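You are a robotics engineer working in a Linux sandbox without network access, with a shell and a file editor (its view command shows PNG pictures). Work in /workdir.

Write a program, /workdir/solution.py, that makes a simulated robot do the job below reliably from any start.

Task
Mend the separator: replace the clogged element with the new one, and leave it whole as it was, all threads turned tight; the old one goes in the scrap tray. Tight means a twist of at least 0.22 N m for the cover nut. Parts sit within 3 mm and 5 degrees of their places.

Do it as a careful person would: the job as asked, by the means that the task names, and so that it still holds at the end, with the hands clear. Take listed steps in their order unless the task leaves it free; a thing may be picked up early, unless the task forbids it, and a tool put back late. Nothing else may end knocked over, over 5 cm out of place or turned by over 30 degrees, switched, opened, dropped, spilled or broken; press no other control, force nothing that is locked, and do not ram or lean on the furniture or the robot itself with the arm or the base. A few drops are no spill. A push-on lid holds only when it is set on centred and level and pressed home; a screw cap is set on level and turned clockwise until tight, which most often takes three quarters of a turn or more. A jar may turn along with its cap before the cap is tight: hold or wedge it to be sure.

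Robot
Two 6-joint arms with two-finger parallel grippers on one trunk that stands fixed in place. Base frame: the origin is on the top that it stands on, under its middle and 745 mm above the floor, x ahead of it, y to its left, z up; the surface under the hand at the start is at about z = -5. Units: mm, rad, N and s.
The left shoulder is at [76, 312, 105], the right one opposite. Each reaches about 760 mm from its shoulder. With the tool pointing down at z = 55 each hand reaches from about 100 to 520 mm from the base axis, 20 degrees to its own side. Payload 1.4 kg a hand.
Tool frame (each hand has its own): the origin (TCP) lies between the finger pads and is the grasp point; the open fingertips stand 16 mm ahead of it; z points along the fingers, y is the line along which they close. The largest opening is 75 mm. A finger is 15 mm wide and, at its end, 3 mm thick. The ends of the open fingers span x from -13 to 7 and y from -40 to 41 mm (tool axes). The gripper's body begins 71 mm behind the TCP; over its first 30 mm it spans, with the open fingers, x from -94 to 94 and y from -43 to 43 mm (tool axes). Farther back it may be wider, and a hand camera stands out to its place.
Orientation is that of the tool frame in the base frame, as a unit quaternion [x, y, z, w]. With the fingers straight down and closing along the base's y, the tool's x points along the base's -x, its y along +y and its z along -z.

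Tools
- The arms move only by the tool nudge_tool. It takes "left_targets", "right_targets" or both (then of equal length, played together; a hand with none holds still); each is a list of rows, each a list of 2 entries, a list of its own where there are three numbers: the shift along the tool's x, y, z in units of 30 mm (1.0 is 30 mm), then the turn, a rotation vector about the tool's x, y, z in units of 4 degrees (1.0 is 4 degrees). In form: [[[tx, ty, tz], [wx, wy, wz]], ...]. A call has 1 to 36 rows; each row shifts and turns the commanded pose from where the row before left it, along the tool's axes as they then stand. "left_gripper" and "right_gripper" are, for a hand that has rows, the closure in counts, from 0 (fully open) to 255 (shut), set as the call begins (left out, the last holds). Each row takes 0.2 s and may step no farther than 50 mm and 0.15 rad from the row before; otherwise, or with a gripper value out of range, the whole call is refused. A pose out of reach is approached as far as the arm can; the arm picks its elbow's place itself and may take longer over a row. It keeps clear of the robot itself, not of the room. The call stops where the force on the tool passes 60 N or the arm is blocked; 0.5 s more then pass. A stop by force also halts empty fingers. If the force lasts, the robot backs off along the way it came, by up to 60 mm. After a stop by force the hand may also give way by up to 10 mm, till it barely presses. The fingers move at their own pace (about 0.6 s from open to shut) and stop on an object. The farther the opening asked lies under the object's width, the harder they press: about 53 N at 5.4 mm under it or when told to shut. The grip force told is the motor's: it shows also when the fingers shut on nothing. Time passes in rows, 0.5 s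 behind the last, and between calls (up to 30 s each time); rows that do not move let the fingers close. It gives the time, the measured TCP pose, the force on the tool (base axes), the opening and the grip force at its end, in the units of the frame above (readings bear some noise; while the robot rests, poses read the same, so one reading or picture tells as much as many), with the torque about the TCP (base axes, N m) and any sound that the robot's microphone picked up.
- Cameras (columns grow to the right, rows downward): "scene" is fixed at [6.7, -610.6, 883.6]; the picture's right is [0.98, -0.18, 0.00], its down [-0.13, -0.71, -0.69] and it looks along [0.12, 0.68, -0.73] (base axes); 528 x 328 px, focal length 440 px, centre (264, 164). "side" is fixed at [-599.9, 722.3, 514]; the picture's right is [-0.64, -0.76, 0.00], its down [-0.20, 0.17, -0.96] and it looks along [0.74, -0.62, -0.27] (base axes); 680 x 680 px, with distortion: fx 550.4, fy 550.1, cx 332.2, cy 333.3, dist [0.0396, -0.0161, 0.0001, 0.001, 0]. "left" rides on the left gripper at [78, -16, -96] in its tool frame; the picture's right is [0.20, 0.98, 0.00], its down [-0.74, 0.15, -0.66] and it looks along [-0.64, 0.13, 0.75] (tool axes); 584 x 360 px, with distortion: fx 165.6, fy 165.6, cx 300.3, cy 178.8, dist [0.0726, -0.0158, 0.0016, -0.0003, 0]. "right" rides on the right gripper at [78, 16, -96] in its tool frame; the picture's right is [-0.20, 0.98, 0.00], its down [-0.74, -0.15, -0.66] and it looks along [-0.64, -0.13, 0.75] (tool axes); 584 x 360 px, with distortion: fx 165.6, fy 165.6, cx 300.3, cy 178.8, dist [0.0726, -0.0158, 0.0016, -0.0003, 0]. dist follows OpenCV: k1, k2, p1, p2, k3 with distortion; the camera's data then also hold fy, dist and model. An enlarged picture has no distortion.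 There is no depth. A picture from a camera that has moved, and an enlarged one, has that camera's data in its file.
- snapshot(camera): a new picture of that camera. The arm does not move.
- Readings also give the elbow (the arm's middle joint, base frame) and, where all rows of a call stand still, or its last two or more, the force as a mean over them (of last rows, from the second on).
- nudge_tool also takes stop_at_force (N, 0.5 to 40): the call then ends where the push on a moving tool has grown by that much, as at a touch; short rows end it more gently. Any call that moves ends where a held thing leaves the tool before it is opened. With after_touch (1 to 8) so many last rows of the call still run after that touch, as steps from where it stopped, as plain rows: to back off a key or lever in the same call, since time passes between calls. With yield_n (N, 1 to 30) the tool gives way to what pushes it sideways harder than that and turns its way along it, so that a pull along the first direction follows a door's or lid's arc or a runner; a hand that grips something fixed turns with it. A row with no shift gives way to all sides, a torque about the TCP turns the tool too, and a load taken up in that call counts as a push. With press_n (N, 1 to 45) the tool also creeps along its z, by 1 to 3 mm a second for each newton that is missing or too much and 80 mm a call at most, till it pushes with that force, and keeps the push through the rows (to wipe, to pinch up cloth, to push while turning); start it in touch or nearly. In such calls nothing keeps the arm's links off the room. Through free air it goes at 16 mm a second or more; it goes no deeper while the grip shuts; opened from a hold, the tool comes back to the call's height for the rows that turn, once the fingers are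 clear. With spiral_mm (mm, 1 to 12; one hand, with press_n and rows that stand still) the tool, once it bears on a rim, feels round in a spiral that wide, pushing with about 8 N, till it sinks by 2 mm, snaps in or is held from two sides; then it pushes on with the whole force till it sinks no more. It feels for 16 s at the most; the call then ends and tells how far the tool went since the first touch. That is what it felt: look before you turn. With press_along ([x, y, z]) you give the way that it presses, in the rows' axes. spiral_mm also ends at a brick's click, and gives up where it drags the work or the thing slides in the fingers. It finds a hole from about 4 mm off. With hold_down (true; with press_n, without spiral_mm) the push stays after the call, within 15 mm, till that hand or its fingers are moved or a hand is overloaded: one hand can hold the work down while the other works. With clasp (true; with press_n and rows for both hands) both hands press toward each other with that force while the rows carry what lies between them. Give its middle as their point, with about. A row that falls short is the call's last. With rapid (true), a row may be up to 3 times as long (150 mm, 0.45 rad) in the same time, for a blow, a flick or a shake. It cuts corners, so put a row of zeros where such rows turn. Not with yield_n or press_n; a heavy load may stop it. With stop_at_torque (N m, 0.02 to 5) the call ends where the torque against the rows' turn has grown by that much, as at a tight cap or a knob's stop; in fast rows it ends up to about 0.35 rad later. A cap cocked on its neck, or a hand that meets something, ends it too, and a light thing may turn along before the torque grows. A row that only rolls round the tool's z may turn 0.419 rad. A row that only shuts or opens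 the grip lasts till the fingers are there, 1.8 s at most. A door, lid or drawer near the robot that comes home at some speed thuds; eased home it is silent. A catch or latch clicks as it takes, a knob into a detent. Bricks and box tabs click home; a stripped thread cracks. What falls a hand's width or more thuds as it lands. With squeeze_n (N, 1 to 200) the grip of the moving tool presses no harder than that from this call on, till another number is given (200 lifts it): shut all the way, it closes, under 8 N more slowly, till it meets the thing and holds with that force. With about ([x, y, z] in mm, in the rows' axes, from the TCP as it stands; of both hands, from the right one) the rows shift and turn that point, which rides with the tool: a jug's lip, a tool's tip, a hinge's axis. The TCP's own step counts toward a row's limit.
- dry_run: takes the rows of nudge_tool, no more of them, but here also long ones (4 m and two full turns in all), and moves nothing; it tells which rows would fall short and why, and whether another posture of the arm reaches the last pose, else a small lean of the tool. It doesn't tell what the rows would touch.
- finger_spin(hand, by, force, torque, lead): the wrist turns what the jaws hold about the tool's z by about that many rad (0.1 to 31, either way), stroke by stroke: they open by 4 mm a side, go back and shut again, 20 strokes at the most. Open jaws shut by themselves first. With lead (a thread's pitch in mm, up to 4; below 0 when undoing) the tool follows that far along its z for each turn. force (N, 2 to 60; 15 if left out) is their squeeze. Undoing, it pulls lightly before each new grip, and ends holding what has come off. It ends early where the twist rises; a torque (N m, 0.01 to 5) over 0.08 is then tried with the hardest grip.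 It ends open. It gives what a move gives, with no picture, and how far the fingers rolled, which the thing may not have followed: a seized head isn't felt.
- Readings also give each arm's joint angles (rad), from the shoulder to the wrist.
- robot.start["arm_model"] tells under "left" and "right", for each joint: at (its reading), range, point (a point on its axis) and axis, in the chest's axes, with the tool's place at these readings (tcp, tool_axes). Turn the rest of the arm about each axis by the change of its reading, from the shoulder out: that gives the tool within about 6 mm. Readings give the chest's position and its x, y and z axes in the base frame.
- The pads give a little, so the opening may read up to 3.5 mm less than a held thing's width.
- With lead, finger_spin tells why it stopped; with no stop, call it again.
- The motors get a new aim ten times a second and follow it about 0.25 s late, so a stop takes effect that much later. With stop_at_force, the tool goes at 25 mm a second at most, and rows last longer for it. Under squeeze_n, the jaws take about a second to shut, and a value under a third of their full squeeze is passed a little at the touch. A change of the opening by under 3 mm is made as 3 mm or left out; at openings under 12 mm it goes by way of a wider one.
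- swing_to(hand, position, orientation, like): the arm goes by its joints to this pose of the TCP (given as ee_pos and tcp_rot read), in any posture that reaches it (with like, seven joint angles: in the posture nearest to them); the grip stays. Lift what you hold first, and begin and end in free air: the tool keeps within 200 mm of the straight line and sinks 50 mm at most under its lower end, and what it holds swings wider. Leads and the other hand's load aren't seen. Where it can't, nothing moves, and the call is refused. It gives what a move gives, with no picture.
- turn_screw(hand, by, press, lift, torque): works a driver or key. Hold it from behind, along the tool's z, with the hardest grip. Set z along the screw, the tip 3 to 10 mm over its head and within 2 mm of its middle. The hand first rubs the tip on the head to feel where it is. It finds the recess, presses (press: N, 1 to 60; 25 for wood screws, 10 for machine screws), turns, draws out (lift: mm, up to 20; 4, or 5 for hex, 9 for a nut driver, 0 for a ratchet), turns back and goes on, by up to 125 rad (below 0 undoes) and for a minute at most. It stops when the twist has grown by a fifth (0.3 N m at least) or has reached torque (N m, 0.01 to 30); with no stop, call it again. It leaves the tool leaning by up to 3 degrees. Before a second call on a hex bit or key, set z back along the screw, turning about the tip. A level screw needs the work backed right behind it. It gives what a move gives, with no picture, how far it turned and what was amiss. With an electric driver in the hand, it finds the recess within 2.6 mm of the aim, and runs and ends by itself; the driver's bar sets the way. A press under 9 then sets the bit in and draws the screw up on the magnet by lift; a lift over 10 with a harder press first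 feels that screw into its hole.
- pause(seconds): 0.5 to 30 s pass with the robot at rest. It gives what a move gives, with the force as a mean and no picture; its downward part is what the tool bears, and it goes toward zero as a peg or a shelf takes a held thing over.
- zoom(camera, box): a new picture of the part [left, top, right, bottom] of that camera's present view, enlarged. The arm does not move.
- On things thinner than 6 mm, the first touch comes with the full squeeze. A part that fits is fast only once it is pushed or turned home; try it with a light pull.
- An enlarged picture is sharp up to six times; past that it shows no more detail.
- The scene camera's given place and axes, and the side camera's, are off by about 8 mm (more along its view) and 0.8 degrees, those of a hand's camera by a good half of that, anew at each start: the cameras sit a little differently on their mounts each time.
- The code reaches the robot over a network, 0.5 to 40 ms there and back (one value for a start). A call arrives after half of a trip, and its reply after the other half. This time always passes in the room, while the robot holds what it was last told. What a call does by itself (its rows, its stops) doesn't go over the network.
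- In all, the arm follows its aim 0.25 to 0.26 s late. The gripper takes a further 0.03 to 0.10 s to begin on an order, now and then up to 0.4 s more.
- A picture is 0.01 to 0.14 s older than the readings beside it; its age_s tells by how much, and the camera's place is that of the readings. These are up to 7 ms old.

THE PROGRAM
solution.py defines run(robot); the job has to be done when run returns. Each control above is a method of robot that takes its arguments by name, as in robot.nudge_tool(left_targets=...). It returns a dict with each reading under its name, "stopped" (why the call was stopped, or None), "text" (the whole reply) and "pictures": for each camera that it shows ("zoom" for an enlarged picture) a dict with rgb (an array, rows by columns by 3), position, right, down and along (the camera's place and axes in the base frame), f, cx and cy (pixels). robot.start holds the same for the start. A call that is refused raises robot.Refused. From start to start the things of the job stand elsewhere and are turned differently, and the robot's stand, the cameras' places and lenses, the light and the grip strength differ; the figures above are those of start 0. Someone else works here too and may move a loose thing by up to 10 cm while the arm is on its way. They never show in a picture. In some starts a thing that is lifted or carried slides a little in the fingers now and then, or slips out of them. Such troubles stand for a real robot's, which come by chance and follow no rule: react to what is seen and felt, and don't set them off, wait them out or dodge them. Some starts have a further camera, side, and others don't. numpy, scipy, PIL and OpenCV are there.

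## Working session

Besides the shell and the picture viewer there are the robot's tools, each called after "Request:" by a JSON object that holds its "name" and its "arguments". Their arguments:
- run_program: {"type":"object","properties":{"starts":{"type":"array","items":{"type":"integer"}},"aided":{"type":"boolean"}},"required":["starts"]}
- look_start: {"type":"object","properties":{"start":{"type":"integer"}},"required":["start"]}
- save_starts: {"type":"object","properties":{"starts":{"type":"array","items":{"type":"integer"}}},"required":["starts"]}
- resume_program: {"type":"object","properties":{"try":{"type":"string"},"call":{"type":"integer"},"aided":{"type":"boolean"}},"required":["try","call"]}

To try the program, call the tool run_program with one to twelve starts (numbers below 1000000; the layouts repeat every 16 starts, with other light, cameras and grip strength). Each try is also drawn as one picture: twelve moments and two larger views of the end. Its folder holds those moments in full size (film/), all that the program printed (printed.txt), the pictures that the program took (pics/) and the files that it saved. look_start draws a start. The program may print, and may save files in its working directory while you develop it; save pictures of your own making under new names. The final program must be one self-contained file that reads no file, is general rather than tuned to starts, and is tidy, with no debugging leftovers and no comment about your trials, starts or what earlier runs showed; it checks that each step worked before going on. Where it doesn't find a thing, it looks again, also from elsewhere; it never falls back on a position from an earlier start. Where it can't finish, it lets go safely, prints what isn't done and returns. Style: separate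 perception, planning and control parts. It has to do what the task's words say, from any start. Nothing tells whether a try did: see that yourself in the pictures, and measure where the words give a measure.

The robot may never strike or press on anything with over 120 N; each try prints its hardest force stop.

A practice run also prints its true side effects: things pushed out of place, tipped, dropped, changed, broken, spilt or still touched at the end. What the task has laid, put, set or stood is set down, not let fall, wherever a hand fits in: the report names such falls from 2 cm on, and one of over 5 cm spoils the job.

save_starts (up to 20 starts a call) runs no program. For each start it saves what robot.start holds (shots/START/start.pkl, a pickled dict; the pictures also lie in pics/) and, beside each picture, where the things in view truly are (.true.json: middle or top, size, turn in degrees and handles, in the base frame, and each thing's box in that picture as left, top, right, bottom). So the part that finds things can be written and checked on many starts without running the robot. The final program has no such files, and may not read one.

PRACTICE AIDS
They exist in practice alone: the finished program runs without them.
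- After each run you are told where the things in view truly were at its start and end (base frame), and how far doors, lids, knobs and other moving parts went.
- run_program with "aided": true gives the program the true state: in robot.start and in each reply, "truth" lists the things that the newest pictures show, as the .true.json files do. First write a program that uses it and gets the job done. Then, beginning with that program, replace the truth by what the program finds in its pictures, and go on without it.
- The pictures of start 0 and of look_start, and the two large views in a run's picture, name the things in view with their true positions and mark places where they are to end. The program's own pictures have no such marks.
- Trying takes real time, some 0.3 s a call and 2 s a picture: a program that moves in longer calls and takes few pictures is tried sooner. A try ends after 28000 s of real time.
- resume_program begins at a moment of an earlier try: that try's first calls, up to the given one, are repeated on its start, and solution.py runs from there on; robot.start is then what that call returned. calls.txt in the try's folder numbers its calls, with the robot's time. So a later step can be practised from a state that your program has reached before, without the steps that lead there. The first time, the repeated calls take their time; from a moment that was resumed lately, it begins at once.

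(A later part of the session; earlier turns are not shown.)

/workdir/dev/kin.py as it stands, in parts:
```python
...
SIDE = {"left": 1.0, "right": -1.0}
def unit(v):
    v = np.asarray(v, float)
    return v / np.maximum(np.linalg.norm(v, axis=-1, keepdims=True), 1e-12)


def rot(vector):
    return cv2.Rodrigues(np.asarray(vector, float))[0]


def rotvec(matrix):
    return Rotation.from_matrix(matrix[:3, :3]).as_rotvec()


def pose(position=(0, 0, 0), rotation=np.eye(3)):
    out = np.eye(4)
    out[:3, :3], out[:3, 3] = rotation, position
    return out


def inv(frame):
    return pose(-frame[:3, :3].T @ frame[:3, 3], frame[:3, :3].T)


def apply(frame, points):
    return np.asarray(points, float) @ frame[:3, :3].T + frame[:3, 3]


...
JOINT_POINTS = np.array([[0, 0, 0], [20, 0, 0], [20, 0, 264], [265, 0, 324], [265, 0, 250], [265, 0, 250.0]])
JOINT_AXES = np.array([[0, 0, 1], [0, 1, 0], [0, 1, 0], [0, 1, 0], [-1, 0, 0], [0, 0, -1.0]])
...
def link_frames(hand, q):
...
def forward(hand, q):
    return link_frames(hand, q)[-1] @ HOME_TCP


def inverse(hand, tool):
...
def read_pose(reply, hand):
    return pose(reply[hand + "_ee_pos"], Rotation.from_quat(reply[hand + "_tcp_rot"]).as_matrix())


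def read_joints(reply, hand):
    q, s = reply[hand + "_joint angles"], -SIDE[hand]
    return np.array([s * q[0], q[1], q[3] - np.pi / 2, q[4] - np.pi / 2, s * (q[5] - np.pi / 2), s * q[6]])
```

View /workdir/v/a.png

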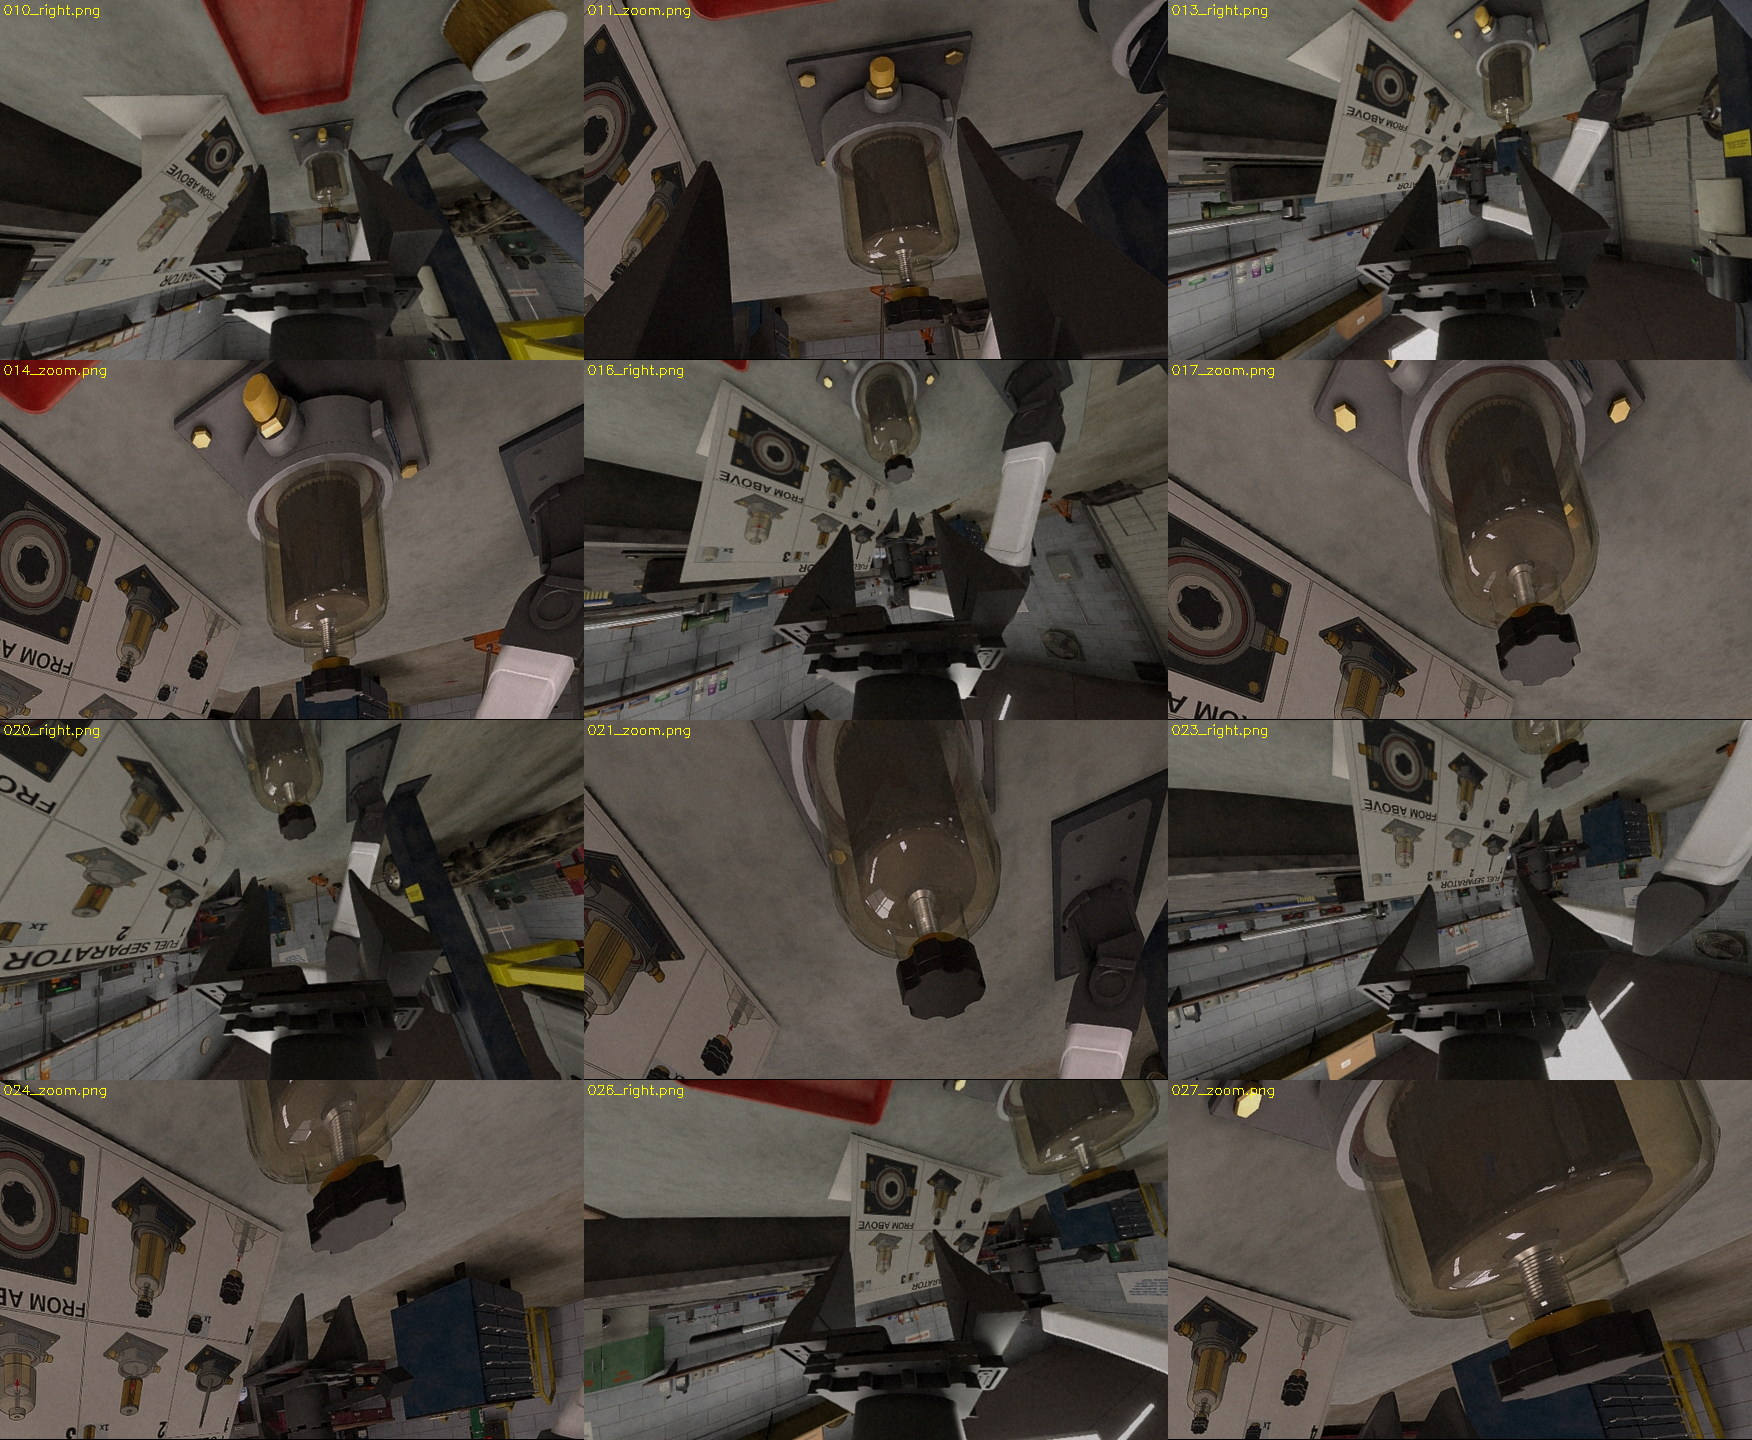

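```bash
cd /workdir; cat > dev/ba.py <<'E'
import sys,pickle; sys.path.insert(0,'dev')
from kin import *
import scipy.sparse as sp, scipy.sparse.linalg as sl
np.set_printoptions(precision=2,suppress=True,linewidth=170)
def campose(p): return pose(p['position'],Rotation.from_matrix(np.c_[p['right'],p['down'],p['along']]).as_matrix())
def norm(p,uv):
    K=np.array([[p['f'],0,p['cx']],[0,p.get('fy',p['f']),p['cy']],[0,0,1]])
    return cv2.undistortPointsIter(np.array(uv,float).reshape(-1,1,2),K,np.array(p.get('dist',np.zeros(5))),None,None,(3,50,1e-8)).reshape(-1,2)
def skew(v):
    S=np.zeros(v.shape[:-1]+(3,3));S[...,0,1]=-v[...,2];S[...,0,2]=v[...,1];S[...,1,2]=-v[...,0];return S-np.swapaxes(S,-1,-2)
if __name__=='__main__':
  D=pickle.load(open(sys.argv[1]+'/cal.pkl','rb')); L=D['log']; OFF=float(sys.argv[2])
  sift=cv2.SIFT_create(contrastThreshold=0.012,enable_precise_upscale=True); F=[]
  for l in L:
    X=[];De=[];W=[]
    for p in [l['p'],l['z']]:
        if p is None: continue
        k,d=sift.detectAndCompute(cv2.cvtColor(p['rgb'],cv2.COLOR_RGB2GRAY),None)
        x=norm(p,np.array([a.pt for a in k])+OFF); s=-SIDE[l['hand']]
        ok=~((x[:,1]>-0.25)&(np.abs(x[:,0])<1.05)&(np.abs(x[:,0])<0.45+(x[:,1]+.25)*.8))&(np.abs(x[:,0])<1.5)
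        X.append(x[ok]);De.append(np.sqrt(d[ok]/d[ok].sum(1,keepdims=True)));W.append(p['f']/np.maximum(1,np.array([a.size for a in k])[ok]/3))
    F.append((np.vstack(X),np.vstack(De),np.concatenate(W)))
  par={}
  def find(a):
    while par.setdefault(a,a)!=a: par[a]=par[par[a]]; a=par[a]
    return a
  for i in range(len(L)):
    for j in range(i):
        S=F[i][1]@F[j][1].T; b=S.argmax(1); s1=S.max(1); mut=S.argmax(0)[b]==np.arange(len(b)); S[np.arange(len(b)),b]=0
        a=np.where(mut&((1-s1)<0.6*(1-S.max(1))))[0]; b=b[a]
        if len(a)<25: continue
        E,m=cv2.findEssentialMat(F[i][0][a],F[j][0][b],np.eye(3),cv2.USAC_MAGSAC,0.999,0.005)
        if m is None or m.sum()<20: continue
        for x,y in zip(a[m.ravel()>0],b[m.ravel()>0]): par[find((i,x))]=find((j,y))
  tr={}
  for a in list(par): tr.setdefault(find(a),[]).append(a)
  tr=[t for t in tr.values() if len(t)>=3 and len({a[0] for a in t})>=0.7*len(t)]
  C0=np.array([campose(l['p']) for l in L]); C=C0.copy()
  ci=np.array([a[0] for t in tr for a in t]); pi=np.array([k for k,t in enumerate(tr) for a in t])
  B=unit(np.array([[*F[a[0]][0][a[1]],1] for t in tr for a in t])); W=np.array([F[a[0]][2][a[1]] for t in tr for a in t])/0.4
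  P=[]
  for k in range(len(tr)):
    o=np.where(pi==k)[0]; d=np.einsum('nij,nj->ni',C[ci[o],:3,:3],B[o]); c=C[ci[o],:3,3]
    cand=c[0]+np.geomspace(80,6000,60)[:,None]*d[0]
    P.append(cand[np.linalg.norm(unit(cand[:,None]-c)-d,axis=2).sum(1).argmin()])
  P=np.array(P); n=len(L); print(len(tr),len(ci))
  for it in range(60):
    Rt=np.swapaxes(C[ci,:3,:3],1,2); y=np.einsum('nij,nj->ni',Rt,P[pi]-C[ci,:3,3]); r=np.linalg.norm(y,axis=1); u=y/r[:,None]
    e=(u-B); en=np.linalg.norm(e,axis=1)*W; w=W/np.sqrt(1+(en/max(1.5,30*0.85**it))**2)
    A=(np.eye(3)-u[:,:,None]*u[:,None])/r[:,None,None]
    J=np.concatenate([-A,skew(u),A@Rt],2)*w[:,None,None]
    cols=np.c_[6*ci[:,None]+np.arange(6),6*n+3*pi[:,None]+np.arange(3)]
    Js=sp.csr_matrix((J.ravel(),(np.repeat(np.arange(3*len(ci)),9),np.repeat(cols,3,0).ravel())))
    dev=np.array([np.r_[(inv(a)@b)[:3,3],rotvec(inv(a)@b)] for a,b in zip(C0,C)]).ravel()
    pw=np.tile([1/100]*3+[1/0.01]*3,n)
    H=Js.T@Js+sp.diags(np.r_[pw,np.repeat(30/np.linalg.norm(P-[150,0,200],axis=1)**2,3)])
    g=Js.T@(e*w[:,None]).ravel(); g[:6*n]+=pw*dev
    dx=-sl.spsolve(H.tocsc(),g)
    for i in range(n): C[i]=C[i]@pose(dx[6*i:6*i+3],rot(dx[6*i+3:6*i+6]))
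    P+=dx[6*n:].reshape(-1,3)
  print('med',np.median(en),(en<2).mean())
  cnt=np.bincount(ci[en<2],minlength=n)
  for i,l in enumerate(L):
    T=read_pose(l['r'],l['hand']); Tt=C[i]@inv(C0[i])@T; d=inv(T)@Tt
    if i%2==0: print(l['hand'][0],cnt[i],read_joints(l['r'],l['hand']),'world',Tt[:3,3]-T[:3,3],'tool rot',np.degrees(rotvec(d)))
  pickle.dump(dict(C=C,cnt=cnt,P=P),open(sys.argv[1]+'/ba.pkl','wb'))
E
mkdir -p data/c4 data/c12; cp runs/005_start4/cal.pkl data/c4; cp runs/005_start12/cal.pkl data/c12; time python3 dev/ba.py data/c4 0.5; python3 dev/ba.py data/c12 0.5
```

```text
2743 15134
med 0.4558936664222589 0.8745870225981234
r 161 [ 0.88 -0.37  0.36 -0.36 -0.31 -0.7 ] world [-2.51  1.15 -3.64] tool rot [-0.63  2.89  1.28]
r 293 [ 1.37  0.04 -0.37 -0.28  0.21  0.43] world [  6.82  -4.43 -10.09] tool rot [ 3.06  3.52 -1.16]
r 510 [ 1.39 -0.29  0.07 -0.57  0.55  0.53] world [  5.67  -4.75 -10.82] tool rot [ 3.26  2.89 -2.68]
r 389 [ 1.25 -0.06 -0.09 -0.45  0.57  0.8 ] world [ 3.8  -8.43 -8.52] tool rot [ 3.84  2.17 -2.33]
r 325 [ 1.1  -0.13 -0.23 -0.3   0.2   0.16] world [ 0.87 -3.59 -7.83] tool rot [ 1.99  3.73 -1.07]
r 217 [ 1.03 -0.12  0.02 -0.56 -0.66 -0.58] world [ 2.58  0.96 -8.94] tool rot [0.3  2.85 1.88]
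r 353 [ 0.96 -0.43  0.37 -0.54 -0.29 -0.5 ] world [-0.61  0.03 -6.57] tool rot [-0.07  3.48  0.87]
r 588 [ 1.49 -0.34  0.08 -0.72  0.56  0.41] world [  7.21  -2.22 -13.12] tool rot [ 3.02  3.09 -3.1 ]
r 484 [ 1.01 -0.08 -0.15 -0.68 -0.18 -0.09] world [  3.78  -2.82 -12.1 ] tool rot [1.52 3.94 0.01]
r 385 [ 1.14 -0.44  0.27 -0.67  0.37  0.24] world [ 1.09 -3.82 -9.56] tool rot [ 2.18  3.37 -2.07]
r 399 [ 0.91 -0.1  -0.28 -0.3  -0.67 -0.59] world [ 0.1   1.71 -8.29] tool rot [0.36 2.74 1.87]
r 72 [ 1.16 -0.02  0.04 -0.24  0.04  0.05] world [ 4.29 -4.98 -3.22] tool rot [1.28 3.73 0.43]
r 496 [ 0.87 -0.33 -0.1  -0.37 -0.23 -0.33] world [-1.62 -0.26 -9.08] tool rot [0.68 3.59 0.46]
l 354 [-1.22 -0.55  0.2  -0.52 -0.66 -0.43] world [-12.16  -5.31   7.  ] tool rot [ 1.09 -1.5   1.34]
l 538 [-1.56 -0.67  0.03 -0.19 -0.6  -0.61] world [-7.54 -2.39  6.18] tool rot [ 0.52 -0.97  0.93]
l 413 [ 0.6  -0.88  0.7  -0.42  0.88  0.75] world [-3.7  -0.6  10.29] tool rot [ 1.44 -1.24  2.07]
l 262 [-0.38 -0.83  0.65 -0.51 -0.48 -0.57] world [ 0.58 -2.48 10.97] tool rot [ 2.13 -1.65  0.26]
l 479 [-0.62 -1.06  0.54 -0.34 -0.23 -0.33] world [1.75 1.08 9.06] tool rot [ 0.9  -1.35  0.21]
1574 8639
med 0.4506065111422099 0.8813520083342979
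r 61 [ 0.76 -0.41  0.38 -0.35 -0.32 -0.7 ] world [ 7.67 -1.23  5.24] tool rot [0.55 2.46 1.57]
r 148 [ 1.32 -0.02 -0.31 -0.28  0.22  0.43] world [ 3.97 -7.51 -4.98] tool rot [ 2.59  1.55 -0.05]
r 317 [ 1.33 -0.34  0.09 -0.54  0.57  0.55] world [-0.41 -2.45 -7.96] tool rot [ 2.09  0.78 -0.57]
r 230 [ 1.19 -0.11 -0.04 -0.46  0.57  0.79] world [-4.68 -0.27 -3.52] tool rot [ 2.2   0.24 -0.41]
r 198 [ 1.01 -0.18 -0.19 -0.31  0.21  0.15] world [-3.58 -1.28 -4.49] tool rot [1.78 1.7  0.15]
r 182 [ 0.96 -0.18  0.07 -0.54 -0.66 -0.59] world [11.   -7.32 -6.76] tool rot [0.43 2.86 2.05]
r 214 [ 0.85 -0.47  0.38 -0.52 -0.3  -0.5 ] world [ 6.11 -3.17 -0.05] tool rot [0.63 2.49 1.19]
r 338 [ 1.44 -0.39  0.1  -0.69  0.58  0.42] world [  2.09  -4.31 -13.05] tool rot [ 1.87  1.12 -0.79]
r 288 [ 0.96 -0.12 -0.12 -0.67 -0.17 -0.09] world [ -0.64  -7.28 -10.26] tool rot [1.21 2.52 1.03]
r 237 [ 1.07 -0.47  0.27 -0.65  0.38  0.24] world [-3.55  0.85 -6.9 ] tool rot [ 1.45  1.39 -0.22]
r 247 [ 0.83 -0.13 -0.26 -0.29 -0.68 -0.61] world [ 7.88 -6.25 -9.65] tool rot [0.48 2.64 2.19]
r 29 [ 1.07 -0.07  0.1  -0.25  0.05  0.05] world [ 6.23 -1.97  8.41] tool rot [2.37 1.85 0.91]
r 249 [ 0.77 -0.35 -0.08 -0.36 -0.24 -0.33] world [-1.1  -1.94 -7.77] tool rot [0.78 2.29 1.14]
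l 108 [-0.76 -0.65  0.2  -0.13  0.    0.02] world [3.3  7.46 2.01] tool rot [-2.17  1.55 -0.03]
l 401 [-1.2  -0.53  0.04 -0.39 -0.37 -0.33] world [ 3.02 11.86 -4.91] tool rot [-2.48  1.01  1.33]
l 349 [-0.5  -0.99  0.39 -0.36 -0.21 -0.23] world [-1.82  3.55 -0.84] tool rot [-1.61  0.25  0.3 ]
l 157 [ 0.47 -0.93  0.77 -0.35  0.75  0.84] world [-0.96 -1.73  6.22] tool rot [-0.51  0.67 -0.88]
l 84 [-0.45 -0.79  0.66 -0.56 -0.47 -0.55] world [-3.35  1.32  6.67] tool rot [-1.66 -0.14  0.47]
real	2m35.809s
user	2m56.285s
sys	0m5.626s
```

```bash
cd /workdir; cat > dev/fitk.py <<'E'
import sys,pickle; sys.path.insert(0,'dev')
from ba import *
from scipy.optimize import least_squares
MASS=[(1,1.4,[20,0,132]),(2,1.0,[140,0,315]),(3,0.45,[300,0,262]),(4,0.4,[265,0,245]),(5,0.7,[262,0,175])]
def grav(h,q):
    Fs=link_frames(h,q); t=np.zeros(6)
    for k,m,c in MASS:
        c=apply(Fs[k],c)
        for j in range(k+1): t[j]+=np.cross(c-apply(Fs[j],JOINT_POINTS[j]),[0,0,-9.81*m/1000])@(Fs[j][:3,:3]@JOINT_AXES[j])
    return t
def ex(x): return pose(x[:3],rot(np.radians(x[3:6])))
for d in sys.argv[1:]:
  D=pickle.load(open(d+'/cal.pkl','rb')); L=D['log']; b=pickle.load(open(d+'/ba.pkl','rb'))
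  I=[i for i,l in enumerate(L) if l['hand']=='right' and b['cnt'][i]>120]; h='right'
  Q=np.array([inverse(h,read_pose(L[i]['r'],h)) for i in I]); Q=np.array([read_joints(L[i]['r'],h) for i in I])
  Ms=[inv(forward(h,q))@campose(L[i]['p']) for i,q in zip(I,Q)]
  M=pose(np.mean([m[:3,3] for m in Ms],0),Rotation.from_matrix([m[:3,:3] for m in Ms]).mean().as_matrix()); print(M)
  Q=np.array([inverse(h,campose(L[i]['p'])@inv(M)) for i in I])
  G=np.array([grav(h,q) for q in Q]); DIR=np.array([np.sign(read_joints(L[i]['r'],h)-read_joints(L[i-1]['r'],h)) for i in I])
  for name,use in [('off',[]),('grav',[0]),('grav+sgn',[0,1]),('grav+dir',[0,2]),('grav+gain',[0,3]),('all',[0,1,2,3])]:
    def res(x,raw=False):
        e=[]; k=x[19:].reshape(4,6)*np.isin(range(4),use)[:,None]
        for n,i in enumerate(I):
            q=Q[n]+np.radians(x[7:13]+k[0]*G[n]+k[1]*np.tanh(G[n]/0.05)+k[2]*DIR[n]+k[3]*(Q[n]-Q.mean(0)))
            C=b['C'][i].copy(); C[:3,3]*=1+x[6]/100
            dd=inv(ex(x[:6])@C)@forward(h,q)@ex(np.r_[x[13:16],0,0,0])@M@ex(np.r_[0,0,0,x[16:19]])
            e.append(np.r_[dd[:3,3],np.degrees(rotvec(dd))])
        e=np.array(e)
        if raw: return e
        return np.r_[(e*[2,2,2,10,10,10]).ravel(),x/np.r_[[30]*3,[5]*3,5,[3]*6,[3]*3,[.3]*3,[3]*24]]
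    x=least_squares(res,np.zeros(43)).x
    print(name,'rms',res(x,True).std(0),'off',x[7:13],'mount',x[13:19])
    for u in use: print('     ',x[19:].reshape(4,6)[u])
E
python3 dev/fitk.py data/c4 data/c12
```

```text
[[ -0.2   -0.74  -0.64  78.2 ]
 [  0.98  -0.15  -0.13  16.01]
 [ -0.    -0.66   0.75 -95.56]
 [  0.     0.     0.     1.  ]]
off rms [0.35 0.37 0.27 0.07 0.19 0.07] off [-0.84  0.12  0.15  3.41 -0.81 -1.01] mount [-3.41 -2.39 -1.35  0.16 -0.42 -0.33]
grav rms [0.35 0.31 0.24 0.05 0.1  0.05] off [-0.82 -0.01 -0.24  3.18 -0.54 -1.1 ] mount [-3.03 -2.13 -0.21 -0.07 -0.33 -0.26]
      [ 0.    0.05  0.1   0.36  1.54 -0.19]
grav+sgn rms [0.33 0.3  0.24 0.04 0.1  0.05] off [-0.82  0.01 -0.13  1.61 -0.54 -1.08] mount [-3.14 -2.14 -0.29 -0.08 -0.34 -0.26]
      [ 0.    0.05  0.11  0.34  0.65 -0.01]
      [-0.    0.01 -0.13  1.61  0.15 -0.3 ]
grav+dir rms [0.23 0.31 0.19 0.06 0.06 0.05] off [-0.82  0.07 -0.25  3.23 -0.61 -1.02] mount [-3.52 -2.27 -0.52 -0.1  -0.36 -0.27]
      [0.   0.05 0.1  0.31 1.69 0.08]
      [-0.09 -0.03 -0.02 -0.   -0.01 -0.01]
grav+gain rms [0.33 0.31 0.24 0.05 0.09 0.05] off [-0.81  0.21 -0.87  3.22 -0.58 -1.08] mount [-3.24 -2.18 -0.47 -0.02 -0.35 -0.27]
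      [ 0.    0.    0.21  0.31 -0.02 -0.14]
      [-0.26  0.18 -0.2   0.03 -0.58 -0.1 ]
all rms [0.23 0.3  0.19 0.05 0.06 0.04] off [-0.81  0.08 -0.33  1.62 -0.61 -1.02] mount [-3.73 -2.28 -0.5  -0.14 -0.36 -0.28]
      [-0.    0.04  0.17  0.35  0.32  0.02]
      [ 0.    0.08 -0.33  1.62  0.1   0.32]
      [-0.09 -0.02 -0.01 -0.01 -0.02 -0.01]
      [-0.04  0.05 -0.1   0.14 -0.31  0.03]
[[ -0.2   -0.74  -0.64  74.7 ]
 [  0.98  -0.15  -0.13  15.25]
 [  0.    -0.66   0.75 -91.55]
 [  0.     0.     0.     1.  ]]
off rms [0.38 0.34 0.33 0.1  0.18 0.07] off [-0.7   0.12 -0.07  2.58  0.62  1.77] mount [  8.78  -0.48 -15.09   0.24  -0.54  -0.4 ]
grav rms [0.41 0.28 0.26 0.05 0.11 0.06] off [-0.69 -0.06 -0.32  2.22  0.88  1.68] mount [  9.37  -0.17 -13.99   0.03  -0.46  -0.34]
      [ 0.    0.06  0.1   0.39  1.43 -0.41]
grav+sgn rms [0.42 0.28 0.26 0.05 0.1  0.06] off [-0.69 -0.02 -0.17  1.13  0.88  1.68] mount [  9.28  -0.18 -14.07   0.02  -0.46  -0.34]
      [-0.    0.06  0.1   0.37  1.08 -0.03]
      [ 0.   -0.03 -0.17  1.13  0.06 -0.62]
grav+dir rms [0.32 0.29 0.28 0.05 0.06 0.06] off [-0.71  0.04 -0.37  2.27  0.73  1.77] mount [  9.    -0.29 -14.11  -0.01  -0.48  -0.36]
      [-0.    0.06  0.1   0.33  1.55 -0.06]
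      [-0.11 -0.02 -0.04 -0.02 -0.04 -0.  ]
grav+gain rms [0.39 0.27 0.25 0.05 0.09 0.06] off [-0.67  0.18 -1.09  2.67  0.79  1.72] mount [  8.39  -0.32 -14.27  -0.05  -0.46  -0.34]
      [ 0.   -0.01  0.21  0.15  0.04  0.09]
      [-0.44  0.1  -0.44 -0.19 -0.68 -0.  ]
all rms [0.32 0.27 0.27 0.04 0.06 0.05] off [-0.69  0.12 -0.64  1.35  0.73  1.76] mount [  8.17  -0.4  -14.27  -0.09  -0.47  -0.35]
      [-0.   -0.01  0.25  0.16  0.61  0.02]
      [-0.    0.11 -0.64  1.35  0.05  0.4 ]
      [-0.09 -0.02 -0.03 -0.02 -0.04 -0.01]
      [-0.22  0.18 -0.4  -0.1  -0.36  0.05]
```

```bash
cd /workdir
cat > dev/t1.py <<'E'
import sys; sys.path.insert(0,'dev')
from ba import *
D=pickle.load(open('data/c4/cal.pkl','rb'))
sift=cv2.SIFT_create(contrastThreshold=0.012,enable_precise_upscale=True)
for l in D['log'][:14]:
    if l['z'] is None: continue
    (k1,d1),(k2,d2)=[sift.detectAndCompute(cv2.cvtColor(l[k]['rgb'],cv2.COLOR_RGB2GRAY),None) for k in 'pz']
    m=[a for a,b in cv2.BFMatcher().knnMatch(d1,d2,2) if a.distance<0.6*b.distance]
    x1=norm(l['p'],np.array([k1[a.queryIdx].pt for a in m])+.5);x2=norm(l['z'],np.array([k2[a.trainIdx].pt for a in m])+.5)
    print(len(m),l['z']['f'],np.median(x1-x2,0)*165.6,x1.mean(0),l['p']['position']-l['z']['position'])
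for i in range(0,16):
    s=pickle.load(open(f'shots/{i}/start.pkl','rb')); p=s['pictures']['right']
    M=inv(read_pose(s,'right'))@campose(p); print(i,p['rgb'].shape,p['f'],p['cx'],p['cy'],p['dist'],p['model'],M[:3,3],M[:3,2],p['rgb'].mean((0,1)))
E
python3 dev/t1.py
```

```text
56 488.5 [0.05 0.06] [-0.08  0.04] [0. 0. 0.]
68 423.7 [0.02 0.14] [ 0.03 -0.54] [0. 0. 0.]
49 451.7 [-0.13  0.16] [-0.16 -0.52] [0. 0. 0.]
56 403.3 [0.01 0.13] [-0.07 -0.61] [0. 0. 0.]
81 394.4 [0.01 0.12] [ 0.16 -0.56] [0. 0. 0.]
65 410.6 [-0.13  0.14] [ 0.82 -0.51] [0. 0. 0.]
205 259.7 [0.03 0.17] [ 0.33 -0.24] [0.1 0.  0. ]
42 437.6 [-0.04  0.14] [ 0.81 -0.55] [0. 0. 0.]
35 515.8 [-0.09  0.21] [ 0.46 -0.59] [0. 0. 0.]
70 427.8 [-0.02  0.13] [ 0.35 -0.52] [-0.1  0.   0. ]
51 434.0 [-0.05  0.18] [-0.2 -0.5] [0. 0. 0.]
37 487.9 [0.17 0.29] [ 0.24 -0.45] [0. 0. 0.]
46 444.4 [0.05 0.14] [ 0.01 -0.2 ] [0. 0. 0.]
49 461.7 [-0.02  0.16] [ 0.17 -0.65] [0. 0. 0.]
0 (360, 584, 3) 165.6 300.3 178.8 [ 0.07 -0.02  0.   -0.    0.  ] radial [ 78.43  16.43 -95.54] [-0.64 -0.13  0.75] [85.92 87.8  75.89]
1 (360, 584, 3) 165.6 300.3 178.8 [ 0.07 -0.02  0.   -0.    0.  ] radial [ 78.43  16.08 -95.46] [-0.64 -0.13  0.75] [108.66 104.37  96.15]
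2 (360, 584, 3) 165.6 300.3 178.8 [ 0.07 -0.02  0.   -0.    0.  ] radial [ 78.47  16.13 -95.39] [-0.64 -0.13  0.75] [94.72 89.91 82.41]
3 (360, 584, 3) 165.6 300.3 178.8 [ 0.07 -0.02  0.   -0.    0.  ] radial [ 77.99  16.18 -95.73] [-0.64 -0.13  0.75] [116.38 107.02  92.87]
4 (360, 584, 3) 165.6 300.3 178.8 [ 0.07 -0.02  0.   -0.    0.  ] radial [ 78.22  16.27 -95.72] [-0.64 -0.13  0.75] [98.07 86.13 82.06]
5 (360, 584, 3) 165.6 300.3 178.8 [ 0.07 -0.02  0.   -0.    0.  ] radial [ 78.11  15.93 -95.57] [-0.64 -0.13  0.75] [105.37 107.81  98.93]
6 (360, 584, 3) 165.6 300.3 178.8 [ 0.07 -0.02  0.   -0.    0.  ] radial [ 78.02  15.88 -95.51] [-0.64 -0.13  0.75] [92.66 94.76 79.52]
7 (360, 584, 3) 165.6 300.3 178.8 [ 0.07 -0.02  0.   -0.    0.  ] radial [ 78.32  16.12 -95.53] [-0.64 -0.13  0.75] [108.28 115.82 112.96]
8 (360, 584, 3) 165.6 300.3 178.8 [ 0.07 -0.02  0.   -0.    0.  ] radial [ 78.56  16.32 -95.77] [-0.64 -0.14  0.75] [89.98 95.14 81.33]
9 (360, 584, 3) 165.6 300.3 178.8 [ 0.07 -0.02  0.   -0.    0.  ] radial [ 77.59  16.09 -94.92] [-0.64 -0.13  0.75] [104.18 106.57  88.3 ]
10 (360, 584, 3) 165.6 300.3 178.8 [ 0.07 -0.02  0.   -0.    0.  ] radial [ 77.9   15.68 -95.66] [-0.64 -0.13  0.75] [118.95 114.66  99.51]
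11 (360, 584, 3) 165.6 300.3 178.8 [ 0.07 -0.02  0.   -0.    0.  ] radial [ 78.31  16.08 -95.7 ] [-0.64 -0.13  0.75] [135.31 125.3  129.49]
12 (360, 584, 3) 165.6 300.3 178.8 [ 0.07 -0.02  0.   -0.    0.  ] radial [ 74.91  15.28 -91.3 ] [-0.64 -0.13  0.75] [72.02 67.   59.48]
13 (360, 584, 3) 165.6 300.3 178.8 [ 0.07 -0.02  0.   -0.    0.  ] radial [ 77.59  15.98 -95.22] [-0.64 -0.13  0.75] [144.75 135.95 122.74]
14 (360, 584, 3) 165.6 300.3 178.8 [ 0.07 -0.02  0.   -0.    0.  ] radial [ 78.46  15.91 -95.6 ] [-0.64 -0.13  0.75] [110.97 101.89  84.87]
15 (360, 584, 3) 165.6 300.3 178.8 [ 0.07 -0.02  0.   -0.    0.  ] radial [ 78.33  16.03 -95.6 ] [-0.64 -0.13  0.75] [92.89 89.33 89.83]
```

Request:
{"name": "save_starts", "arguments": {"starts": [16,32,17,1003,5018,77777]}}

```text
shots/16: start.pkl, pics/000_scene.true.json, pics/000_right.true.json, pics/000_left.true.json, pics/000_side.true.json
shots/32: start.pkl, pics/000_scene.true.json, pics/000_right.true.json, pics/000_left.true.json, pics/000_side.true.json
shots/17: start.pkl, pics/000_scene.true.json, pics/000_right.true.json, pics/000_left.true.json, pics/000_side.true.json
shots/1003: start.pkl, pics/000_scene.true.json, pics/000_right.true.json, pics/000_left.true.json, pics/000_side.true.json
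shots/5018: start.pkl, pics/000_scene.true.json, pics/000_right.true.json, pics/000_left.true.json, pics/000_side.true.json
shots/77777: start.pkl, pics/000_scene.true.json, pics/000_right.true.json, pics/000_left.true.json, pics/000_side.true.json
```

```bash
cd /workdir; cat > dev/t2.py <<'E'
import sys,json; sys.path.insert(0,'dev')
from ba import *
for i in [0,16,32,1,17,77777,11,1003,10,5018]:
    s=pickle.load(open(f'shots/{i}/start.pkl','rb')); p=s['pictures']['right']
    d={x['name']:x for x in json.load(open(f'shots/{i}/pics/000_scene.true.json'))['things']}
    M=inv(read_pose(s,'right'))@campose(p)
    print(i,len(s['pictures']),p['rgb'].shape,p['f'],p['cx'],p['dist'][:2],M[:3,3],s['pictures']['scene']['position'],[d[k]['centre'] for k in ['cover nut','new element','leaflet']])
E
python3 dev/t2.py
```

```text
0 4 (360, 584, 3) 165.6 300.3 [ 0.07 -0.02] [ 78.43  16.43 -95.54] [   6.7 -610.6  883.6] [[127.0, 111.0, 164.0], [28.0, -112.0, 36.0], [394.0, 237.0, 127.0]]
16 4 (360, 584, 3) 165.6 300.3 [ 0.07 -0.02] [ 78.34  16.23 -95.75] [  13.8 -814.4 1198.7] [[127.0, 111.0, 164.0], [28.0, -112.0, 36.0], [394.0, 237.0, 127.0]]
32 4 (360, 584, 3) 165.6 300.3 [ 0.07 -0.02] [ 78.34  16.23 -95.75] [ -47.  -661.6  841.7] [[127.0, 111.0, 164.0], [28.0, -112.0, 36.0], [394.0, 237.0, 127.0]]
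1 4 (360, 584, 3) 165.6 300.3 [ 0.07 -0.02] [ 78.43  16.08 -95.46] [-404.7 -592.3  649.6] [[181.0, 64.0, 159.0], [37.0, -106.0, 33.0], [456.0, 87.0, 124.0]]
17 4 (360, 584, 3) 165.6 300.3 [ 0.07 -0.02] [ 78.32  16.08 -95.27] [-416.5 -717.2 1089.9] [[181.0, 64.0, 159.0], [37.0, -106.0, 33.0], [456.0, 87.0, 124.0]]
77777 4 (360, 584, 3) 165.6 300.3 [ 0.07 -0.02] [ 78.43  15.88 -95.47] [-367.8 -576.   710.2] [[181.0, 64.0, 159.0], [37.0, -106.0, 33.0], [456.0, 87.0, 124.0]]
11 4 (360, 584, 3) 165.6 300.3 [ 0.07 -0.02] [ 78.31  16.08 -95.7 ] [-154.9  414.9  824.3] [[204.0, -165.0, 158.0], [239.0, -359.0, 32.0], [380.0, 2.0, 124.0]]
1003 4 (360, 584, 3) 165.6 300.3 [ 0.07 -0.02] [ 78.51  16.18 -95.79] [389.8 426.5 942.7] [[204.0, -165.0, 158.0], [239.0, -359.0, 32.0], [380.0, 2.0, 124.0]]
10 4 (360, 584, 3) 165.6 300.3 [ 0.07 -0.02] [ 77.9   15.68 -95.66] [ -27.8 -647.6  851.1] [[145.0, 131.0, 165.0], [68.0, -134.0, 39.0], [367.0, 373.0, 130.0]]
5018 4 (360, 584, 3) 165.6 300.3 [ 0.07 -0.02] [ 78.11  15.79 -95.89] [-460.6  852.6 1111.9] [[145.0, 131.0, 165.0], [68.0, -134.0, 39.0], [367.0, 373.0, 130.0]]
```

```bash
cd /workdir; mkdir -p parts; cat > parts/10_geometry.py <<'E'
"""Replace the clogged element of the fuel separator.

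One arm does the job. It first calibrates itself from its hand camera, finds
the parts by fitting their outlines to pictures, and then takes the separator
apart and builds it up again, looking at the result of every step.

Units: mm, rad, N. Poses are 4 x 4 matrices in the base frame.
"""
import itertools
from dataclasses import dataclass, field

import cv2
import numpy as np
from scipy.ndimage import map_coordinates
from scipy.spatial.transform import Rotation


class Trouble(Exception):
    """A step did not work out."""


# =============================================================================
# Geometry
# =============================================================================

UP = np.array([0.0, 0.0, 1.0])


def length(v):
    return np.linalg.norm(v, axis=-1)


def unit(v):
    v = np.asarray(v, float)
    return v / np.maximum(length(v), 1e-12)[..., None]


def wrap(angle, period=2 * np.pi):
    return (angle + period / 2) % period - period / 2


def bearing(v):
    return np.arctan2(v[1], v[0])


def around(angle):
    """Level unit vectors at the given bearings."""
    return np.stack([np.cos(angle), np.sin(angle), np.zeros_like(angle)], axis=-1)


def rot(vector):
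    return cv2.Rodrigues(np.asarray(vector, float))[0]


def rotvec(frame):
    return Rotation.from_matrix(frame[:3, :3]).as_rotvec()


def pose(position=(0, 0, 0), rotation=np.eye(3)):
    out = np.eye(4)
    out[:3, :3], out[:3, 3] = rotation, position
    return out


def small_pose(six):
    return pose(six[:3], rot(six[3:6]))


def inv(frame):
    return pose(-frame[:3, :3].T @ frame[:3, 3], frame[:3, :3].T)


def apply(frame, points):
    return np.asarray(points, float) @ frame[:3, :3].T + frame[:3, 3]


def raised(frame, height):
    return pose(height * UP) @ frame


def swivel(centre, angle):
    """A turn about the vertical through `centre`."""
    turn = rot(angle * UP)
    return pose(centre - turn @ centre, turn)


def blend(a, b, t):
    return pose(a[:3, 3] + t * (b[:3, 3] - a[:3, 3]), a[:3, :3] @ rot(t * rotvec(inv(a) @ b)))


def apart(a, b):
    """Distance and angle between two poses."""
    step = inv(a) @ b
    return length(step[:3, 3]), np.arccos(np.clip((np.trace(step) - 2) / 2, -1, 1))


def tilt_of(frame):
    return np.arccos(np.clip(frame[2, 2], -1, 1))


E
cat > parts/20_robot.py <<'E'
# =============================================================================
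# The robot's build
# =============================================================================

SIDE = {"left": 1.0, "right": -1.0}
FULL_OPENING = 75.0
TOOL_DOWN = np.diag([-1.0, 1.0, -1.0])

# An arm at zero joint angles: upper arm upright, forearm ahead, fingers down.
JOINT_POINTS = np.array([[0, 0, 0], [20, 0, 0], [20, 0, 264], [265, 0, 324], [265, 0, 250], [265, 0, 250.0]])
JOINT_AXES = np.array([[0, 0, 1], [0, 1, 0], [0, 1, 0], [0, 1, 0], [-1, 0, 0], [0, 0, -1.0]])
JOINT_LOW = np.array([-2.58, -1.535, -1.535, -3.106, -1.535, -2.059])
JOINT_HIGH = np.array([2.58, 2.059, 1.483, -0.035, 1.535, 2.059])
HOME_TCP = pose([221.0, 0, 83.7], TOOL_DOWN)
LINK_MASSES = [(1, 1.4, [20, 0, 132]), (2, 1.0, [140, 0, 315]), (3, 0.45, [300, 0, 262]),
               (4, 0.4, [265, 0, 245]), (5, 0.7, [262, 0, 175])]
SAG_PER_NM = np.radians([0, 0.055, 0.1, 0.33, 1.6, 0])


def arm_base(hand):
    return np.array([60.0, 300.0 * SIDE[hand], 105.0])


def tool_pose(position, heading, lean, roll=0.0):
    """Fingers down, then leaned by `lean` so that they point toward `heading`."""
    return pose(position, rot(heading * UP) @ rot([0, -lean, 0]) @ TOOL_DOWN @ rot(roll * UP))


def link_frames(hand, q):
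    frame, frames = pose(arm_base(hand)), []
    for point, axis, angle in zip(JOINT_POINTS, JOINT_AXES, q):
        turn = rot(axis * angle)
        frame = frame @ pose(point - turn @ point, turn)
        frames.append(frame)
    return frames


def forward(hand, q):
    return link_frames(hand, q)[-1] @ HOME_TCP


def inverse(hand, tool):
    """Joint angles for a tool pose (elbow up), or None if it is too far away."""
    wrist = apply(tool, apply(inv(HOME_TCP), JOINT_POINTS[5])) - arm_base(hand)
    yaw = bearing(wrist)
    axes = rot(-yaw * UP) @ tool[:3, :3]
    bend = np.arcsin(np.clip(-axes[1, 2], -1, 1))
    pitch = np.arctan2(-axes[0, 2], -axes[2, 2])
    rest = rot([bend, 0, 0]) @ rot([0, -pitch, 0]) @ axes
    roll = np.arctan2(rest[0, 1], rest[1, 1])
    offset, upper, fore, drop = length(np.diff(JOINT_POINTS[:5], axis=0))
    out = length(wrist[:2]) + drop * np.sin(pitch) - offset
    high = wrist[2] + drop * np.cos(pitch)
    cosine = (out ** 2 + high ** 2 - upper ** 2 - fore ** 2) / (2 * upper * fore)
    if abs(cosine) > 1:
        return None
    knee = np.arccos(cosine)
    shoulder = np.arctan2(out, high) - np.arctan2(fore * np.sin(knee), upper + fore * cosine)
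    elbow = knee - np.arctan2(*(JOINT_POINTS[3] - JOINT_POINTS[2])[::2])
    return np.array([yaw, shoulder, elbow, pitch - shoulder - elbow, bend, roll])


def sag(hand, q):
    """How far the joints bend under the arm's weight, unseen by the motors."""
    frames = link_frames(hand, q)
    pivots = np.array([apply(f, p) for f, p in zip(frames, JOINT_POINTS)])
    axes = np.array([f[:3, :3] @ a for f, a in zip(frames, JOINT_AXES)])
    torque = np.zeros(6)
    for link, mass, centre in LINK_MASSES:
        lever = apply(frames[link], centre) - pivots
        moment = lever[:, 0] * axes[:, 1] - lever[:, 1] * axes[:, 0]
        torque[:link + 1] += 0.00981 * mass * moment[:link + 1]
    return SAG_PER_NM * torque


def read_pose(reply, hand):
    return pose(reply[hand + "_ee_pos"], Rotation.from_quat(reply[hand + "_tcp_rot"]).as_matrix())


def camera_pose(picture):
    axes = np.column_stack([picture["right"], picture["down"], picture["along"]])
    return pose(picture["position"], Rotation.from_matrix(axes).as_matrix())


class Kinematics:
    """Links what the motors read to where the hand and its camera truly are."""

    def __init__(self, hand, start):
        self.hand = hand
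        self.given_mount = inv(read_pose(start, hand)) @ camera_pose(start["pictures"][hand])
        self.errors = np.zeros(12)      # six joint offsets, then the camera mount's error

    @property
    def mount(self):
        return self.given_mount @ small_pose(self.errors[6:])

    def true_pose(self, read):
        q = inverse(self.hand, read)
        return forward(self.hand, q + self.errors[:6] + sag(self.hand, q))

    def motor_angles(self, tool):
        q = inverse(self.hand, tool)
        return None if q is None else q - self.errors[:6] - sag(self.hand, q - self.errors[:6])

    def reading_at(self, picture):
        return camera_pose(picture) @ inv(self.given_mount)


E
cat > parts/30_view.py <<'E'
# =============================================================================
# Perception: pictures and self-calibration
# =============================================================================

class View:
    """An undistorted picture of the hand camera, with where it was taken from."""

    def __init__(self, picture, kinematics):
        self.rgb = np.ascontiguousarray(picture["rgb"], np.uint8)
        self.f = float(picture["f"])
        self.centre = np.array([picture["cx"], picture["cy"]]) - 0.5
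        self.size = np.array(self.rgb.shape[1::-1])
        self.reading = kinematics.reading_at(picture)
        self.locate(kinematics)

    def locate(self, kinematics):
        self.tool = kinematics.true_pose(self.reading)
        self.camera = self.tool @ kinematics.mount
        self.eye = self.camera[:3, 3]

    def project(self, points):
        """Pixels of points, and whether they lie in the picture."""
        local = (points - self.eye) @ self.camera[:3, :3]
        pixels = self.centre + self.f * local[..., :2] / np.maximum(local[..., 2:], 1.0)
        return pixels, (local[..., 2] > 20) & ((pixels > 2) & (pixels < self.size - 3)).all(axis=-1)

    def rays(self, pixels):
        """Directions, in the camera's axes, in which these pixels look."""
        flat = (np.asarray(pixels, float) - self.centre) / self.f
        return unit(np.column_stack([flat, np.ones(len(flat))]))


E
cat > dev/t3.py <<'E'
import sys; sys.path.insert(0,'dev')
from ba import *
ims=[]
for i in [4,12,9,13]:
    s=pickle.load(open(f'shots/{i}/start.pkl','rb')); ims.append(s['pictures']['right']['rgb'][120:,100:480,::-1])
cv2.imwrite('v/a.png',np.hstack(ims))
# mast overlay
ims=[]
for i,c in [(0,'side'),(11,'side'),(7,'side')]:
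    s=pickle.load(open(f'shots/{i}/start.pkl','rb')); p=s['pictures'][c]; im=p['rgb'][:,:,::-1].copy()
    C=inv(campose(p))
    for x in range(-300,101,100):
        for z in range(0,901,100):
            l=apply(C,[x,0,z]); u=(int(p['cx']+p['f']*l[0]/l[2]),int(p['cy']+p['f']*l[1]/l[2])); cv2.circle(im,u,2,(0,255,0) if x else (0,0,255),-1)
    ims.append(im)
cv2.imwrite('v/b.png',np.hstack(ims))
E
python3 dev/t3.py
```

```text
(no output)
```

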